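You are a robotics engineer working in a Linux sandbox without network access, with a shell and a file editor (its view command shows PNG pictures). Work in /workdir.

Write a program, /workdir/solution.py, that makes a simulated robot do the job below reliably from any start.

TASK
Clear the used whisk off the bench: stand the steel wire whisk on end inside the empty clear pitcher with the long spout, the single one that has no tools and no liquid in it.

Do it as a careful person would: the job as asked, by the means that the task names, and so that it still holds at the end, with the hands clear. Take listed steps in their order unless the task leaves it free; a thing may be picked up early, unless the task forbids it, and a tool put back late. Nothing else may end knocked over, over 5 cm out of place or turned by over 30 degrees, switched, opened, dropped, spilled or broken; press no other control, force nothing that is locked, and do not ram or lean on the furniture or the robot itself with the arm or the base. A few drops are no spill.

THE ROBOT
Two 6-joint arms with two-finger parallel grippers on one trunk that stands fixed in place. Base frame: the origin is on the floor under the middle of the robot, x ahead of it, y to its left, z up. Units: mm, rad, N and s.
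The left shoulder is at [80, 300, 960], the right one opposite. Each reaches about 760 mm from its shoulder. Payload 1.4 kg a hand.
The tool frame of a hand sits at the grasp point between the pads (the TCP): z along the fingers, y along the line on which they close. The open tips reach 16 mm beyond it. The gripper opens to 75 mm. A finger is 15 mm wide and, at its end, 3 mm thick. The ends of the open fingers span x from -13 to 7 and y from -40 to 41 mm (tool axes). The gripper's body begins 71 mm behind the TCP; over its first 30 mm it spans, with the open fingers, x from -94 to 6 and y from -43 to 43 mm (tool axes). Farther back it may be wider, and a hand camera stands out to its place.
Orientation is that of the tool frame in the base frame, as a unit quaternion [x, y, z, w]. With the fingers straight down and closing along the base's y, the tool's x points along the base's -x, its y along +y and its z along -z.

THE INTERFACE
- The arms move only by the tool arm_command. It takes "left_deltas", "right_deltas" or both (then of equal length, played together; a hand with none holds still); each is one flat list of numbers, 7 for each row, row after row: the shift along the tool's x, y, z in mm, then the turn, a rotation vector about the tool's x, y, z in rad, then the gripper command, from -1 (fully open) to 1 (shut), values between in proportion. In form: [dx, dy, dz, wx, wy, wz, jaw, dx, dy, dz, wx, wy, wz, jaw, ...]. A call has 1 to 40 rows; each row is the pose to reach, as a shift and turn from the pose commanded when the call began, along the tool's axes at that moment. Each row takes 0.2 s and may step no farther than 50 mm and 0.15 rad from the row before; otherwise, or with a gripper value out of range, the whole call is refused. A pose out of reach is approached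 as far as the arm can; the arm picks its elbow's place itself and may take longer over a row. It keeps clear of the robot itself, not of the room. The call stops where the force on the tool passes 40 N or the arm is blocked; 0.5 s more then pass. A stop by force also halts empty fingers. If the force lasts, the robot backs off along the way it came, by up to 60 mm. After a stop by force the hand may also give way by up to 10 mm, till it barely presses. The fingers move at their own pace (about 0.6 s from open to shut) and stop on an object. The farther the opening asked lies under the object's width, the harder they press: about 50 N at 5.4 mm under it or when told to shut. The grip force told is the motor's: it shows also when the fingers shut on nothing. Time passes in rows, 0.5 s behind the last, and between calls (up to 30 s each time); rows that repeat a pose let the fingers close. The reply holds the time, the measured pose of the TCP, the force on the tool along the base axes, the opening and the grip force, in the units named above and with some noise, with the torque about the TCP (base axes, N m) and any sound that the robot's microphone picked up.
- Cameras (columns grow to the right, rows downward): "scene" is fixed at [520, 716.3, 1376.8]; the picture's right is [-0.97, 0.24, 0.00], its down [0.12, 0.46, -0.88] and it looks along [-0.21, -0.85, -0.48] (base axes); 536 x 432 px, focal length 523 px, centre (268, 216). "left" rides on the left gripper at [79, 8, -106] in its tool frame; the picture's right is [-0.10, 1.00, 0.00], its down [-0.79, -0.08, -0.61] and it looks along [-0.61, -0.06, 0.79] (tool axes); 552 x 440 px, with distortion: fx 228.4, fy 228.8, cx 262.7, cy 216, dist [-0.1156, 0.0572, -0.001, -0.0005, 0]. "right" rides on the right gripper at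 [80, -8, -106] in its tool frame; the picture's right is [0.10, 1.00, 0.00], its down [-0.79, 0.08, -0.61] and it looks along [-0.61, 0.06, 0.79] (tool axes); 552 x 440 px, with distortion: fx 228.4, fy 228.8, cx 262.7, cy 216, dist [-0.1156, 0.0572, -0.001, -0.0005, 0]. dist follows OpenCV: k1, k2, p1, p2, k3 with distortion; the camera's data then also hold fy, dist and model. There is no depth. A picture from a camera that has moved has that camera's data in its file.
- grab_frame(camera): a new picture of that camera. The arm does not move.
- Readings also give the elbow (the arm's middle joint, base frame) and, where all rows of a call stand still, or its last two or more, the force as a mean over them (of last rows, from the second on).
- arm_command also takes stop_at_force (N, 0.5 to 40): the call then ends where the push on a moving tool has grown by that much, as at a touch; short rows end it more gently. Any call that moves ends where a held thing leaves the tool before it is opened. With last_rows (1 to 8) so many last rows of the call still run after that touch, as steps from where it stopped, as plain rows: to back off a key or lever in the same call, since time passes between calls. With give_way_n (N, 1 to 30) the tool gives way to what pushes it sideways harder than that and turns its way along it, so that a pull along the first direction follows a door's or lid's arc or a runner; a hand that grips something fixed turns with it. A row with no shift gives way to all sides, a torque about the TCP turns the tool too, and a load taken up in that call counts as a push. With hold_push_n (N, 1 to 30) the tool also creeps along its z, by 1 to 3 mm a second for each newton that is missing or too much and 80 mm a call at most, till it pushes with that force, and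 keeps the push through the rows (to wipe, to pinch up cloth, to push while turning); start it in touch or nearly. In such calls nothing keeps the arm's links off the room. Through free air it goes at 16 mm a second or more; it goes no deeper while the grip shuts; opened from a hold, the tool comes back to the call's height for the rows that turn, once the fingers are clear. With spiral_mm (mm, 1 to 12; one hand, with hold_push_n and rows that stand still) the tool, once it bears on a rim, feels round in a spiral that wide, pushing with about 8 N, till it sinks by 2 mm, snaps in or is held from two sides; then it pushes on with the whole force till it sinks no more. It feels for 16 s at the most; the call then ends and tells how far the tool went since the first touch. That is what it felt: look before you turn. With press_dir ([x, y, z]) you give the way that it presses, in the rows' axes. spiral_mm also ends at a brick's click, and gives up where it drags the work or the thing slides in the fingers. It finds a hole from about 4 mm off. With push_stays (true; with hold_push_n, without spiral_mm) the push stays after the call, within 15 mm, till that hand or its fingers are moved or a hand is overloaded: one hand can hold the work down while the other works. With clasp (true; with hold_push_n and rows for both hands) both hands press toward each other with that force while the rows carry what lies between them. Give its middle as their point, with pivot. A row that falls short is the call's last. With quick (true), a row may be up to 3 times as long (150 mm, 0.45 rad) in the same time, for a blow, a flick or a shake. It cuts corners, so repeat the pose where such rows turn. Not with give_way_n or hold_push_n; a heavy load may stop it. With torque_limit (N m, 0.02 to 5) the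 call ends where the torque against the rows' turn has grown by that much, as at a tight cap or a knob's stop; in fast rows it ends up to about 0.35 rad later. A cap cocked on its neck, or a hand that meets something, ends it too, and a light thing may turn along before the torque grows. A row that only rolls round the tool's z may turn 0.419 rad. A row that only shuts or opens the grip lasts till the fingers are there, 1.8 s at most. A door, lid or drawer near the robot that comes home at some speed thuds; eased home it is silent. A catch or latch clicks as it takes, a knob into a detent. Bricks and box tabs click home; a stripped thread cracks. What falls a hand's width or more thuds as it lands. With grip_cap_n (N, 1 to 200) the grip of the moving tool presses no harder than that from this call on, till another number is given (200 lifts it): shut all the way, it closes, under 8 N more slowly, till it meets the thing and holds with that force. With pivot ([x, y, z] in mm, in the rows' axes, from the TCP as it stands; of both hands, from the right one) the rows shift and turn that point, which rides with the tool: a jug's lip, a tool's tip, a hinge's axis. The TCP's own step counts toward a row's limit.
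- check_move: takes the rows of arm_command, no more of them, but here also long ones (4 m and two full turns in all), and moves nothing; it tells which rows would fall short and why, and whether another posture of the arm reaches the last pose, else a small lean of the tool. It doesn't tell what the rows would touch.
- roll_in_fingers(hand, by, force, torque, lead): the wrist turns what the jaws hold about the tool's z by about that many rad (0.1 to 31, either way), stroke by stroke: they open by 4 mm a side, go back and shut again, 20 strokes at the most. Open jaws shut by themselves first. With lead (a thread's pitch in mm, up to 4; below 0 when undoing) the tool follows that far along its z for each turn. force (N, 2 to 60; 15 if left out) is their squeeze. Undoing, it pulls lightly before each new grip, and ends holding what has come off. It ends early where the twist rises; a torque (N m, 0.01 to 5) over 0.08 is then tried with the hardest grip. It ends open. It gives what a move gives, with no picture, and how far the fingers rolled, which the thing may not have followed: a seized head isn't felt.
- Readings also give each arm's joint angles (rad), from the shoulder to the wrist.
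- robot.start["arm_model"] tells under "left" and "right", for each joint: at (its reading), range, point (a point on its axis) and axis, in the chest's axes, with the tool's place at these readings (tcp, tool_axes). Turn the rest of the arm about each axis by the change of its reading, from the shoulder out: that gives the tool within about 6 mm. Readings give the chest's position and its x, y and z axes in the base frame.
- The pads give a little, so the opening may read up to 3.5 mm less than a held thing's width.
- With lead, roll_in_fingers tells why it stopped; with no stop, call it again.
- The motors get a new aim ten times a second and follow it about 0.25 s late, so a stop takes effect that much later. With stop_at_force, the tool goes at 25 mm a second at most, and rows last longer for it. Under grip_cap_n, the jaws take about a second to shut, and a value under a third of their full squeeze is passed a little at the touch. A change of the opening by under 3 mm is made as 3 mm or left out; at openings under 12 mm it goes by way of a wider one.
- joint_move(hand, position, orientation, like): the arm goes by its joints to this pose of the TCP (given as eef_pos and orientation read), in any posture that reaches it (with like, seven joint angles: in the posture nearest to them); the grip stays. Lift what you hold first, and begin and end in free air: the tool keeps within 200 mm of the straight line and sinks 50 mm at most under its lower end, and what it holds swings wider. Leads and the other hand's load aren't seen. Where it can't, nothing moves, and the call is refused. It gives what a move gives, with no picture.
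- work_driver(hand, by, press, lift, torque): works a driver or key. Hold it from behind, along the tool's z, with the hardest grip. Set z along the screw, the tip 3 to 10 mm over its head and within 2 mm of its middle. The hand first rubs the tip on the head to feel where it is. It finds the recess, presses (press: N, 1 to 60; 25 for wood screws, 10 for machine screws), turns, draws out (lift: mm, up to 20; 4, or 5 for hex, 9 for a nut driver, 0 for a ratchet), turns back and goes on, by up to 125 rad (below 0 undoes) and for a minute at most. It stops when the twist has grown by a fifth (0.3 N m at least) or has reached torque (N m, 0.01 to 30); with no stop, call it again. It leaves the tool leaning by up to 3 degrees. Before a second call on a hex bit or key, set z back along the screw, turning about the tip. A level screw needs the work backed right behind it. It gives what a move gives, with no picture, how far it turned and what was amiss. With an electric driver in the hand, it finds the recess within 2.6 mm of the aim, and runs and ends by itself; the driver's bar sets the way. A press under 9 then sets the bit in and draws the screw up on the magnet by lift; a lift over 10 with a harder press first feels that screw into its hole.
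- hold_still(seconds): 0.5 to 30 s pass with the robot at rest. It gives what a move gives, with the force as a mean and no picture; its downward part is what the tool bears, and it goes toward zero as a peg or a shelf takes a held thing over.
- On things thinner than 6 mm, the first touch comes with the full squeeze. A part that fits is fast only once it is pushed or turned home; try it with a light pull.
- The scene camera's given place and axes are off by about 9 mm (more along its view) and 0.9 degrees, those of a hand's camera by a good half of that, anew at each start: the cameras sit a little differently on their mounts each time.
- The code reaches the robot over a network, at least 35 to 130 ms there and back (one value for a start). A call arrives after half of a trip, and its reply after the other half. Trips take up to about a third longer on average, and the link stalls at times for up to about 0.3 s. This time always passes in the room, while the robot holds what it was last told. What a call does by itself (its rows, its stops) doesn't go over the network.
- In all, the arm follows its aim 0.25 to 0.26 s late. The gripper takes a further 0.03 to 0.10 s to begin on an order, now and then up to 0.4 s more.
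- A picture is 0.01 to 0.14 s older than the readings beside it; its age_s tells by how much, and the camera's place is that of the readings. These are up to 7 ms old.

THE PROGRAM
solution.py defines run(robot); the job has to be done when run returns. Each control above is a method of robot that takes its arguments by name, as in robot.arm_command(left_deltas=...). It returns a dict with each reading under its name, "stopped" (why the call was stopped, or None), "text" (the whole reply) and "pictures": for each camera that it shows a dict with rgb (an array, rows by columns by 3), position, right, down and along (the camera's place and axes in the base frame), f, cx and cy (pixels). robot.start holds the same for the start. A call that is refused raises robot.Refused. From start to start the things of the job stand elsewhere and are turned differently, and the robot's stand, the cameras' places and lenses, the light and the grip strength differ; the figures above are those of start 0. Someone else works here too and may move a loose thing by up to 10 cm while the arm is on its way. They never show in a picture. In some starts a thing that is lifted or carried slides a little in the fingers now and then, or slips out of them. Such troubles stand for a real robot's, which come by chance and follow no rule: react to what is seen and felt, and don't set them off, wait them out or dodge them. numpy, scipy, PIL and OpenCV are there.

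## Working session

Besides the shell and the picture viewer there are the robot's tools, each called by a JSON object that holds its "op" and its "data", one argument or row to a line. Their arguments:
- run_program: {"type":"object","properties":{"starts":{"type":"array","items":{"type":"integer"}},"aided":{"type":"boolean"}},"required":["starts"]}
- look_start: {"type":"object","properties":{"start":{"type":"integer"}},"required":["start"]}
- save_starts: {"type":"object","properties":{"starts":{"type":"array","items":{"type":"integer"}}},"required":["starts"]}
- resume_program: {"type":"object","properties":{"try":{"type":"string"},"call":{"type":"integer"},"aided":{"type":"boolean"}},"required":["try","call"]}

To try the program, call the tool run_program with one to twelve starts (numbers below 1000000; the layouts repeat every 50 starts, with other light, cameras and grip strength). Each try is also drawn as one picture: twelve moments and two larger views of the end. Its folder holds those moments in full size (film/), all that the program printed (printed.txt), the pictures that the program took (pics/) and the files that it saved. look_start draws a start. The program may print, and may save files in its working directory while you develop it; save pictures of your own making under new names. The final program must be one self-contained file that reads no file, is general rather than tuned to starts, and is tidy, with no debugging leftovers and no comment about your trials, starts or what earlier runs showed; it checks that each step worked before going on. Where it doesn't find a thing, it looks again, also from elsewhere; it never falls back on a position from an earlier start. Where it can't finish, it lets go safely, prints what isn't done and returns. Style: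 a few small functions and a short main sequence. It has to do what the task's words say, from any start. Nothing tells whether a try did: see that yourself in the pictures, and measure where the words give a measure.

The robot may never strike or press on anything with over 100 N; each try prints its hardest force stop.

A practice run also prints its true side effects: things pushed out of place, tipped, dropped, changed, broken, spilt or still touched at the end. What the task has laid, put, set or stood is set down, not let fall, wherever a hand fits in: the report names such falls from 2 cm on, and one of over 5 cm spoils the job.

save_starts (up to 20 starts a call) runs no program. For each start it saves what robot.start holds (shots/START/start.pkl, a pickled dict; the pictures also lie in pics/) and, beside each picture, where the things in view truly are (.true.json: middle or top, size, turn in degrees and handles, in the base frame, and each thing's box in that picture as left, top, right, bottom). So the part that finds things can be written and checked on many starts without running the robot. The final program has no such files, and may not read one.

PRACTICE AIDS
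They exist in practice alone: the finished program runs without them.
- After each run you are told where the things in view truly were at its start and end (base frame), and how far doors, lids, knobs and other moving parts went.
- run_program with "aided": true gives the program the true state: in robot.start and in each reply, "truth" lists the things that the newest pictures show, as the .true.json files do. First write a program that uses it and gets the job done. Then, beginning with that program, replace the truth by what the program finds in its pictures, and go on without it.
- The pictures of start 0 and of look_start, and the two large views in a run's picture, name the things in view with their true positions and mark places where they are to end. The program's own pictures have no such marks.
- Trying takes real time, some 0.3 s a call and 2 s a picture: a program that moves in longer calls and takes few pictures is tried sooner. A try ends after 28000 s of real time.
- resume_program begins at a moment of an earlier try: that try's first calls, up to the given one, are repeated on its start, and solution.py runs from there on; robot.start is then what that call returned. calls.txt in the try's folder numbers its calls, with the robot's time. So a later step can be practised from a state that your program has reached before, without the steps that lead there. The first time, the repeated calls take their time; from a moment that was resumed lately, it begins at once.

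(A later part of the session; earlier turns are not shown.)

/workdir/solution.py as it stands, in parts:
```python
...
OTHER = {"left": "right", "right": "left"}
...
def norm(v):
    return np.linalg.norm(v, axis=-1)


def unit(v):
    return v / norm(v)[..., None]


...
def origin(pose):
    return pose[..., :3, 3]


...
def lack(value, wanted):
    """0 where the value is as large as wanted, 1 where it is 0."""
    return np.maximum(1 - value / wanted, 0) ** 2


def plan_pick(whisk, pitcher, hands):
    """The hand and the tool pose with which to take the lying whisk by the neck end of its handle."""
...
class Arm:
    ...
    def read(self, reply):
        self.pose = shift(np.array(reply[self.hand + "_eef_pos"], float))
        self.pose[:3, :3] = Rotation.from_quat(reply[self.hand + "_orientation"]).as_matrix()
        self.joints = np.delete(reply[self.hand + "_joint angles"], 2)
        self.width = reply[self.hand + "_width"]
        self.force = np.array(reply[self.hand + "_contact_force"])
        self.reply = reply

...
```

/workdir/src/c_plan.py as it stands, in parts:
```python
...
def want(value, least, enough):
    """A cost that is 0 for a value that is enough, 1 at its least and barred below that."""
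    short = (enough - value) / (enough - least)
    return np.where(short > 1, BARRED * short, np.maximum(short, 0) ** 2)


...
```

```bash
cd /workdir; cat dev/aided.py dev/lib.py dev/layouts.py dev/mont.py dev/cam.py dev/t_route.py
```

```text
import pickle
np.set_printoptions(precision=2,suppress=True,linewidth=170)
LOG=[]
def tr(r,name): return next((t for t in r.get('truth',[]) if t['name']==name),None)
def TRACE(a):
    w=tr(a.reply,'whisk')
    print('%.1f'%a.reply['clock'],a.hand[0],origin(a.pose).round(),'err',(origin(a.pose)-origin(a.aim)).round(1),'F',a.force,'w',a.width,a.reply['stopped'] or '',w and (w['centre'],w['yaw'],w['foot_top_z']),
      w and a.held is not None and (place(np.linalg.inv(a.pose@a.held),np.array([w['centre']]))[0]-116.5*Z).round(1))
def look(robot,arms,cam,tag):
    r=robot.grab_frame(camera=cam)
    LOG.append(dict(cam=cam,tag=tag,pic=r['pictures'][cam],truth=r.get('truth'),pose={h:a.pose for h,a in arms.items()},joints={h:a.joints for h,a in arms.items()},held={h:a.held for h,a in arms.items()},width={h:a.width for h,a in arms.items()}))
    return r
def true_whisk(r):
    w=tr(r,'whisk');c=w['centre']
    return shift([c[0],c[1],912.])@turn(Z,w['yaw']*DEG+np.pi)@turn(Y,-np.pi/2-0.042)@shift(-116.5*Z)
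def true_pitcher(r):
    g=tr(r,'tall pitcher')
    if g: return shift([*g['top'][:2],BENCH])@turn(Z,g['yaw']*DEG)
    g=tr(r,'long spout pitcher')
    return g and shift([*g['centre'][:2],BENCH])@turn(Z,g['yaw']*DEG)@shift(-17*X)
def facing(p,heading,pitch): return shift(np.array(p,float))@turn(Z,heading*DEG)@turn(Y,(180-pitch)*DEG)
def run(robot):
    try: main(robot)
    except Setback as e: print('SETBACK',e)
    finally: pickle.dump(LOG,open('log.pkl','wb'))
def main(robot):
    arms={h:Arm(robot,h) for h in SIDE}; L,R=arms['left'],arms['right']
    for a in arms.values():
        if origin(a.pose)[2]<1000: a.go(shift([-20,0,1010-origin(a.pose)[2]])@a.aim)
        s=SIDE[a.hand]
        a.follow(links(a.hand,np.linspace(solve(a.hand,a.aim)[0],solve(a.hand,facing([290,250*s,1140],-15*s,32))[0],10))[-1])
    look(robot,arms,'scene','survey');r=look(robot,arms,'left','survey');W=true_whisk(r);r=look(robot,arms,'right','survey');P=true_pitcher(r)
    obst=lambda a:np.concatenate([place_balls(P,PITCHER_BALLS),arms[OTHER[a.hand]].balls()])
    pts=place(P,np.array([[x,y,z] for x in(-65,65) for y in (-65,65) for z in (0,148)]))
    R.travel(plan_view(R,pts,obst(R),lambda e:norm(e-origin(P))/150-4*unit(e-origin(P))[:,2]),obst(R));look(robot,arms,'right','pitcher')
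    R.travel(facing([290,-300,1140],5,32),obst(R))
    h,T=plan_pick(W,P,['left','right']);a=arms[h];b=arms[OTHER[h]]
    print('PICK',h,np.degrees(np.arcsin(-(np.linalg.inv(W)@T)[2,2])),np.degrees(np.arcsin(T[2,1])))
    a.opening=60.;a.travel(over(T),obst(a));r=look(robot,arms,h,'pregrasp')
    W2=true_whisk(r)
    if norm(origin(W2)-origin(W))>3:
        print('MOVED',origin(W2)-origin(W));W=W2;h,T=plan_pick(W,P,[h]);a.travel(over(T),obst(a))
    lift=22*abs(T[2,1])
    a.go(shift((14+lift)*Z)@T);a.settle(shift((14+lift)*Z)@T)
    print('touch',a.touch_down(-Z,40))
    n=4;a.play(shift(-np.linspace(0.4,1,n+2)[:,None]*lift*Z)@a.aim,np.array([48,36,24,12,0,0.]))
    a.set_jaw(0)
    a.held=np.linalg.inv(T)@W
    a.go(over(T));look(robot,arms,h,'lifted')
    while True:
        print('PASS')
        give,take=plan_pass(a.hand,a.held,P)
        a.travel(give,obst(a));a.settle(give)
        take=a.pose@np.linalg.inv(give)@take
        b.opening=70.;b.travel(take@shift(-70*Z),np.concatenate([place_balls(P,PITCHER_BALLS),a.balls()]))
        look(robot,arms,b.hand,'pretake')
        b.go(take);b.settle(take);look(robot,arms,'scene','take')
        b.set_jaw(30,0,0);b.held=np.linalg.inv(b.pose)@a.pose@a.held
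        G=np.linalg.inv(b.held);print('in hand',origin(G))
        b.held=np.linalg.inv(take)@(a.pose@a.held)
        a.held=None;a.set_jaw(40,60);a.go(a.aim@shift(-70*Z))
        a,b=b,a
        try: hover,end=plan_insert(a.hand,a.held,P);break
        except Setback: pass
    b.travel(facing([290,250*SIDE[b.hand],1140],-15*SIDE[b.hand],32),obst(b))
    r=look(robot,arms,b.hand,'away');P2=true_pitcher(r)
    if P2 is not None and norm(origin(P2)-origin(P))>3: print('PMOVED',origin(P2)-origin(P));P=P2;hover,end=plan_insert(a.hand,a.held,P)
    pts=np.concatenate([place(P,np.array([[x,y,z] for x in(-65,65) for y in (-65,65) for z in (0,148)])),place(hover,np.array([[0,0,160.]]))])
    inv=np.linalg.inv(a.held)
    a.travel(hover@inv,obst(a));a.settle(hover@inv)
    eyes=[]
    for k in range(2):
        f=lambda e:norm(e-origin(P))/150-3*unit(e-origin(P))[:,2]+sum(4*lack(norm(unit(e-origin(P))[:,:2]-unit(o-origin(P))[:2]),0.9) for o in eyes)
        b.travel(plan_view(b,pts,obst(b),f),obst(b));r=look(robot,arms,b.hand,'hover');eyes.append(r['pictures'][b.hand]['position'])
    look(robot,arms,'scene','hover')
    print('INSERT')
    a.go(shift(22*Z)@end@inv);a.settle(shift(22*Z)@end@inv)
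    print('touch',a.touch_down(-Z,60))
    look(robot,arms,b.hand,'down')
    a.go(shift(6*Z)@a.aim);a.held=None;a.set_jaw(14,17,20,24,30,40,55);look(robot,arms,b.hand,'open')
    a.go(shift(20*Z)@a.aim@shift(-70*Z));a.set_jaw(*[55]*10)
    r=look(robot,arms,b.hand,'end');look(robot,arms,'scene','end')
    print(tr(r,'whisk'),tr(r,'tall pitcher'))
import sys,glob,pickle,time
sys.path.insert(0,'/workdir/dev')
for f in sorted(glob.glob('/workdir/src/[a-f]_*.py')): exec(compile(open(f).read(),f,'exec'))
from layouts import layout,truth
from mont import montage
np.set_printoptions(precision=2,suppress=True,linewidth=170)
def true_poses(i):
    c,h,g,py=layout(i)
    return whisk_from(c,np.arctan2(h[1],h[0])),shift([*g,BENCH])@turn(Z,py)
def whisk_from(c,yaw):
    return shift([c[0],c[1],912.])@turn(Z,yaw+np.pi)@turn(Y,-np.pi/2-0.042)@shift(-116.5*Z)
import json,numpy as np
def truth(i):
    T={}
    for c in ['scene','left','right']:
        for t in json.load(open(f'/workdir/shots/{i}/pics/000_{c}.true.json'))['things']: T[t['name']]=t
    return T
def layout(i):
    T=truth(i); w=T['whisk']; a=np.radians(w['yaw'])
    if 'tall pitcher' in T: g=np.array(T['tall pitcher']['top'][:2]); py=np.radians(T['tall pitcher']['yaw'])
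    else:
        p=T['long spout pitcher']; py=np.radians(p['yaw']); g=np.array(p['centre'][:2])-17*np.array([np.cos(py),np.sin(py)])
    return np.array(w['centre']),np.array([np.cos(a),np.sin(a),0]),g,py
import cv2,numpy as np
def montage(ims,cols,path,scale=1,labels=None):
    out=[]
    for i,im in enumerate(ims):
        if im.ndim==2: im=np.dstack([im]*3)
        im=cv2.resize(np.ascontiguousarray(im),None,fx=scale,fy=scale,interpolation=cv2.INTER_AREA if scale<1 else cv2.INTER_CUBIC)
        if labels: cv2.putText(im,str(labels[i]),(4,16),0,0.55,(255,0,0),2)
        out.append(im)
    h=max(i.shape[0] for i in out); w=max(i.shape[1] for i in out)
    rows=(len(out)+cols-1)//cols
    M=np.zeros((rows*h,cols*w,3),np.uint8)
    for i,im in enumerate(out):
        M[(i//cols)*h:(i//cols)*h+im.shape[0],(i%cols)*w:(i%cols)*w+im.shape[1]]=im
    cv2.imwrite(path,M[:,:,::-1])
import numpy as np,cv2
def axes(c): return np.array([c['right'],c['down'],c['along']],float)
def project(c,P):
    X=(np.asarray(P,float)-c['position'])@axes(c).T
    x,y=X[...,0]/X[...,2],X[...,1]/X[...,2]
    if 'dist' in c:
        k1,k2,p1,p2,_=c['dist']; r=x*x+y*y; g=1+k1*r+k2*r*r
        x,y=x*g+2*p1*x*y+p2*(r+2*x*x),y*g+p1*(r+2*y*y)+2*p2*x*y
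    return np.stack([c['f']*x+c['cx'],c.get('fy',c['f'])*y+c['cy']],-1)
def rays(c,uv):
    K=np.array([[c['f'],0,c['cx']],[0,c.get('fy',c['f']),c['cy']],[0,0,1]])
    n=cv2.undistortPoints(np.asarray(uv,float).reshape(-1,1,2),K,np.asarray(c.get('dist',np.zeros(5)),float)).reshape(-1,2)
    d=np.c_[n,np.ones(len(n))]@axes(c); return d/np.linalg.norm(d,axis=1,keepdims=True)
def onplane(c,uv,z):
    d=rays(c,uv); return c['position']+d*((z-c['position'][2])/d[:,2])[:,None]
def draw(im,c,P,col=(255,0,0),k=1,off=(0,0)):
    uv=(project(c,P)-off+0.5)*k-0.5
    if np.abs(uv).max()<2e4: cv2.polylines(im,[np.round(uv*8).astype(np.int32)],False,col,1,cv2.LINE_AA,3)
def circle(c,r,z,n=60):
    a=np.linspace(0,2*np.pi,n); return np.c_[c[0]+r*np.cos(a),c[1]+r*np.sin(a),np.full(n,z)]
exec(open('/workdir/dev/lib.py').read())
def facing(p,heading,pitch): return shift(np.array(p,float))@turn(Z,heading*DEG)@turn(Y,(180-pitch)*DEG)
def rt(name,h,q0,T,held,obs):
    q1=solve(h,T)[0];t0=time.time()
    try:
        r=plan_route(h,q0,q1,held,obs)
        b=arm_balls(h,r,held); room=np.minimum(gap(b,obs),over_bench(b))
        return q1,' %s %d/%d/%d%s'%(name,room[0],room.min(),room[-1],'*' if time.time()-t0>0.2 else '')
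    except Setback:
        b=arm_balls(h,np.array([q0,q1]),held); room=np.minimum(gap(b,obs),over_bench(b))
        return q1,' %s FAIL %s'%(name,room)
for i in range(50):
    W,P=true_poses(i); t0=time.time(); PB=place_balls(P,PITCHER_BALLS)
    home={h:facing([290,300*s,1140],-5*s,32) for h,s in SIDE.items()}
    q={h:solve(h,home[h])[0] for h in SIDE}
    ob=lambda h,held=None:np.concatenate([PB,arm_balls(OTHER[h],q[OTHER[h]],held)])
    h='left';T,c=plan_pick(h,W,ob(h)); held=np.linalg.inv(T)@W;o=OTHER[h];G=np.linalg.inv(held)
    out='%2d c%.0f/%.0f sl%3d le%3d %+d'%(i,c,min(99,plan_pick(o,W,ob(o))[1]),np.degrees(np.arcsin(-G[2,2])),np.degrees(np.arcsin(T[2,1])),-np.sign(G[2,0]))
    q[h],s=rt('pick',h,q[h],over(T),None,ob(h))
    give,take=plan_pass(h,held,P);qg,sg=solve(h,give);qt,st=solve(o,take)
    out+=' %s ap%d an%d el%d'%(origin(give).round(),gap(arm_balls(h,qg),arm_balls(o,qt)),np.degrees(np.arccos(give[:3,2]@take[:3,2])),np.degrees(np.arcsin((give@held)[2,2])))
    q[h],s=rt('give',h,q[h],give,held,ob(h));out+=s
    q[o],s=rt('take',o,q[o],take@shift(-70*Z),None,ob(o,held));out+=s
    q[o]=solve(o,take)[0];q[h]=solve(h,give@shift(-70*Z))[0];held=np.linalg.inv(take)@give@held
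    q[h],s=rt('away',h,q[h],home[h],None,ob(h,held));out+=s
    ho,en=plan_insert(o,held,P)
    q[o],s=rt('hov',o,q[o],ho@np.linalg.inv(held),held,ob(o));out+=s
    print(out,'%.1fs'%(time.time()-t0))
```

```bash
cd /workdir; python - <<'E'
s=open('dev/aided.py').read()
s=s.replace("h,T=plan_pick(W,P,['left','right']);a=arms[h];b=arms[OTHER[h]]","c={h:plan_pick(h,W,obst(arms[h])) for h in arms};h='left' if c['left'][1]<c['right'][1]+5 else 'right';T=c[h][0];a=arms[h];b=arms[OTHER[h]]")
s=s.replace("h,T=plan_pick(W,P,[h]);","T,_=plan_pick(h,W,obst(a));")
s=s.replace("4*lack(norm(unit(e-origin(P))[:,:2]-unit(o-origin(P))[:2]),0.9)","4*want(norm(unit(e-origin(P))[:,:2]-unit(o-origin(P))[:2]),0,0.9)")
open('dev/aided.py','w').write(s)
E
cat src/[a-f]_*.py dev/aided.py > solution.py; python -c "import solution"; cat runs/006_start0/printed.txt | head -80
```

```text
1.6 l [ 290.  252. 1138.] err [ 0.4  1.8 -2.1] F [-2.1  1.6 -4.4] w 74.9  ([501.0, 196.0, 912.0], -75.0, [887.0, 937.0]) False
3.7 r [ 291. -251. 1135.] err [ 0.7 -1.2 -4.6] F [ 2.1 -0.4  0.5] w 74.9  ([501.0, 196.0, 912.0], -75.0, [887.0, 937.0]) False
7.4 r [ 315. -119. 1177.] err [-3.8 -1.5 -1.5] F [-0.3 -1.6 -0.3] w 74.9  ([501.0, 196.0, 912.0], -75.0, [887.0, 937.0]) False
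10.9 r [ 293. -301. 1140.] err [ 3.2 -1.1  0.2] F [1.6 0.7 4.5] w 74.9  ([501.0, 196.0, 912.0], -75.0, [887.0, 937.0]) False
PICK left -18.000000000000007 4.995579435900963
13.9 l [499. 171. 988.] err [-5.   3.   2.5] F [-12.7   3.9  -4.7] w 60.1  ([501.0, 196.0, 912.0], -75.0, [887.0, 937.0]) False
15.2 l [512. 158. 939.] err [1.  0.7 6.4] F [ 1.5 -0.3  1.8] w 60.1  ([501.0, 196.0, 912.0], -75.0, [887.0, 937.0]) False
16.0 l [511. 158. 932.] err [1.  1.4 5.9] F [ 2.3 -0.6  2.4] w 60.1  ([501.0, 196.0, 912.0], -75.0, [887.0, 937.0]) False
16.8 l [510. 157. 927.] err [0.7 0.5 6.2] F [1.8 0.5 1.4] w 60.1  ([501.0, 196.0, 912.0], -75.0, [887.0, 937.0]) False
17.7 l [511. 157. 920.] err [1.  0.5 5.8] F [ 6.7 -1.   2.4] w 60.1  ([501.0, 196.0, 912.0], -75.0, [887.0, 937.0]) False
18.5 l [510. 157. 918.] err [0.8 0.5 9.7] F [ 3.9 -1.3  5.5] w 60.1  ([501.0, 196.0, 912.0], -75.0, [887.0, 937.0]) False
touch True
20.9 l [511. 156. 915.] err [ 1.4 -0.4  8.8] F [0.6 0.1 3.2] w 13.5  ([498.0, 194.0, 912.0], -74.0, [887.0, 937.0]) False
22.2 l [511. 156. 915.] err [ 1.4 -0.4  8.8] F [ 1.  -1.2  2.8] w 13.5  ([498.0, 194.0, 912.0], -74.0, [887.0, 937.0]) False
23.6 l [502. 170. 976.] err [-1.9  1.2 -9.4] F [-3.   0.4 -4.3] w 13.5  ([486.0, 205.0, 972.0], -73.0, [944.0, 1000.0]) [0.6 6.5 1.1]
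PASS
27.3 l [ 505.   99. 1101.] err [ 2.7 -0.9 -5. ] F [ 7.6 -0.6  0.8] w 13.5  ([493.0, 108.0, 1069.0], -87.0, [955.0, 1183.0]) [ 6.2 11.6  6.1]
28.1 l [ 502.  100. 1106.] err [ 2.8 -0.9 -4.3] F [ 1.3 -0.7 -1.1] w 13.5  ([491.0, 109.0, 1075.0], -88.0, [961.0, 1189.0]) [ 6.4 11.2  6.5]
30.9 r [ 450.   35. 1164.] err [-3.9 -2.7 -2.4] F [-5.1 -4.8 -3.7] w 69.9  ([491.0, 109.0, 1075.0], -88.0, [961.0, 1189.0]) False
32.3 r [ 504.   75. 1150.] err [-4.8 -2.7  1. ] F [-6.5 -4.3 -4. ] w 69.9  ([491.0, 110.0, 1075.0], -87.0, [961.0, 1189.0]) False
33.1 r [ 510.   79. 1149.] err [-3.5 -1.1  1.6] F [-6.8 -6.6 -4.5] w 69.9  ([491.0, 110.0, 1075.0], -87.0, [961.0, 1189.0]) False
35.2 r [ 509.   81. 1151.] err [-4.9  1.1  2.9] F [-3.3 -2.3 -0.3] w 12.5  ([491.0, 110.0, 1075.0], -86.0, [961.0, 1189.0]) False
in hand [  4.63  -3.79 204.08]
37.0 l [ 502.  100. 1108.] err [ 2.3 -0.3 -2.6] F [ 4.2 -0.9  1.3] w 59.5  ([491.0, 110.0, 1075.0], -86.0, [961.0, 1189.0]) False
38.3 l [ 477.  166. 1114.] err [ 2.6 -0.2  0.2] F [ 5.1 -0.7  0.8] w 59.5  ([491.0, 110.0, 1075.0], -86.0, [961.0, 1189.0]) False
41.6 l [ 291.  249. 1138.] err [ 1.1 -1.  -2.3] F [-1.4  0.7 -4.5] w 59.5  ([491.0, 110.0, 1075.0], -86.0, [961.0, 1189.0]) False
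44.7 r [ 466. -121. 1269.] err [  3.3   2.1 -10.9] F [1.8 1.5 0.2] w 12.5  ([462.0, -116.0, 1188.0], -145.0, [1070.0, 1307.0]) [ 3.4 12.6  7.3]
45.5 r [ 459. -125. 1286.] err [-0.8  0.7 -4.7] F [-1.7 -0.3 -4.6] w 12.5  ([456.0, -118.0, 1206.0], -146.0, [1087.0, 1325.0]) [ 4.2 12.2  8. ]
46.3 r [ 461. -123. 1281.] err [-2.5  0.8 -3.5] F [-2.  -0.8 -0.6] w 12.5  ([458.0, -118.0, 1201.0], -145.0, [1082.0, 1319.0]) [ 3.  12.5  8.2]
51.2 l [ 312.   -6. 1199.] err [ 0.3  3.  -1.6] F [-0.7  3.5 -3.8] w 59.5  ([458.0, -118.0, 1201.0], -145.0, [1082.0, 1319.0]) False
53.0 l [ 384.   20. 1149.] err [ 0.3  0.2 -1.2] F [ 2.5 -2.7  3.7] w 59.5  ([458.0, -118.0, 1200.0], -145.0, [1082.0, 1319.0]) False
INSERT
55.5 r [ 519. -164. 1124.] err [-2.  -0.4  1.1] F [0.5 0.2 1.6] w 12.5  ([496.0, -147.0, 1048.0], -69.0, [930.0, 1166.0]) [ 3.1 11.7  7.3]
56.3 r [ 520. -165. 1117.] err [-1.5 -0.6  0.5] F [0.9 0.6 1.2] w 12.5  ([496.0, -147.0, 1041.0], -68.0, [923.0, 1159.0]) [ 3.1 11.8  6.8]
57.1 r [ 520. -164. 1110.] err [-1.2 -0.3 -1.1] F [4.1 0.3 3.3] w 12.5  ([497.0, -147.0, 1034.0], -68.0, [916.0, 1152.0]) [ 2.9 11.2  7.5]
58.0 r [ 521. -165. 1102.] err [-0.5 -0.8 -2.3] F [3.8 1.1 4.6] w 12.5  ([497.0, -147.0, 1027.0], -67.0, [909.0, 1145.0]) [ 3.4 11.4  7.4]
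58.8 r [ 521. -165. 1096.] err [-0.6 -0.6 -3.1] F [3.2 0.6 1.9] w 12.5  ([497.0, -147.0, 1020.0], -67.0, [902.0, 1138.0]) [ 3.1 11.3  7.3]
59.6 r [ 522. -164. 1093.] err [ 1.3 -0.1 -0.1] F [4.5 1.2 2.6] w 12.5  ([499.0, -146.0, 1017.0], -69.0, [899.0, 1135.0]) [ 3.4 12.1  7.4]
60.5 r [ 524. -163. 1092.] err [2.7 1.  5.6] F [2.3 0.1 5.3] w 12.5  ([502.0, -145.0, 1017.0], -72.0, [899.0, 1134.0]) [ 2.8 11.7  8. ]
61.3 r [ 526. -162. 1092.] err [ 4.6  2.1 11.5] F [4.  0.6 3.9] w 12.5  ([505.0, -143.0, 1016.0], -76.0, [899.0, 1134.0]) [ 2.9 11.9  7.3]
touch True
62.2 r [ 526. -162. 1093.] err [4.4 2.4 5.8] F [-0.1 -0.3 -3.9] w 12.5  ([505.0, -143.0, 1016.0], -76.0, [899.0, 1134.0]) [ 2.5 11.7  7.1]
65.8 r [ 521. -164. 1085.] err [ 0.2  0.1 -1.6] F [-1.4  0.8 -0.5] w 54.6  ([504.0, -154.0, 1013.0], -80.0, [898.0, 1129.0]) False
67.4 r [ 467. -194. 1130.] err [ 1.6  0.7 -5.4] F [ 1.9  1.8 -1.4] w 54.6  ([500.0, -155.0, 1013.0], -85.0, [898.0, 1129.0]) False
70.4 r [ 467. -194. 1130.] err [ 1.7  0.6 -5.2] F [ 1.7  1.3 -1.8] w 54.6  ([500.0, -155.0, 1013.0], -85.0, [898.0, 1129.0]) False
{'name': 'whisk', 'centre': [500.0, -155.0, 1013.0], 'size': [233.0, 32.0, 32.0], 'yaw': -85.0, 'tilt': 69, 'foot_top_z': [898.0, 1129.0]} {'name': 'tall pitcher', 'top': [493.0, -110.0, 904.0], 'size': [58.0, 58.0], 'yaw': 100.0}
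```

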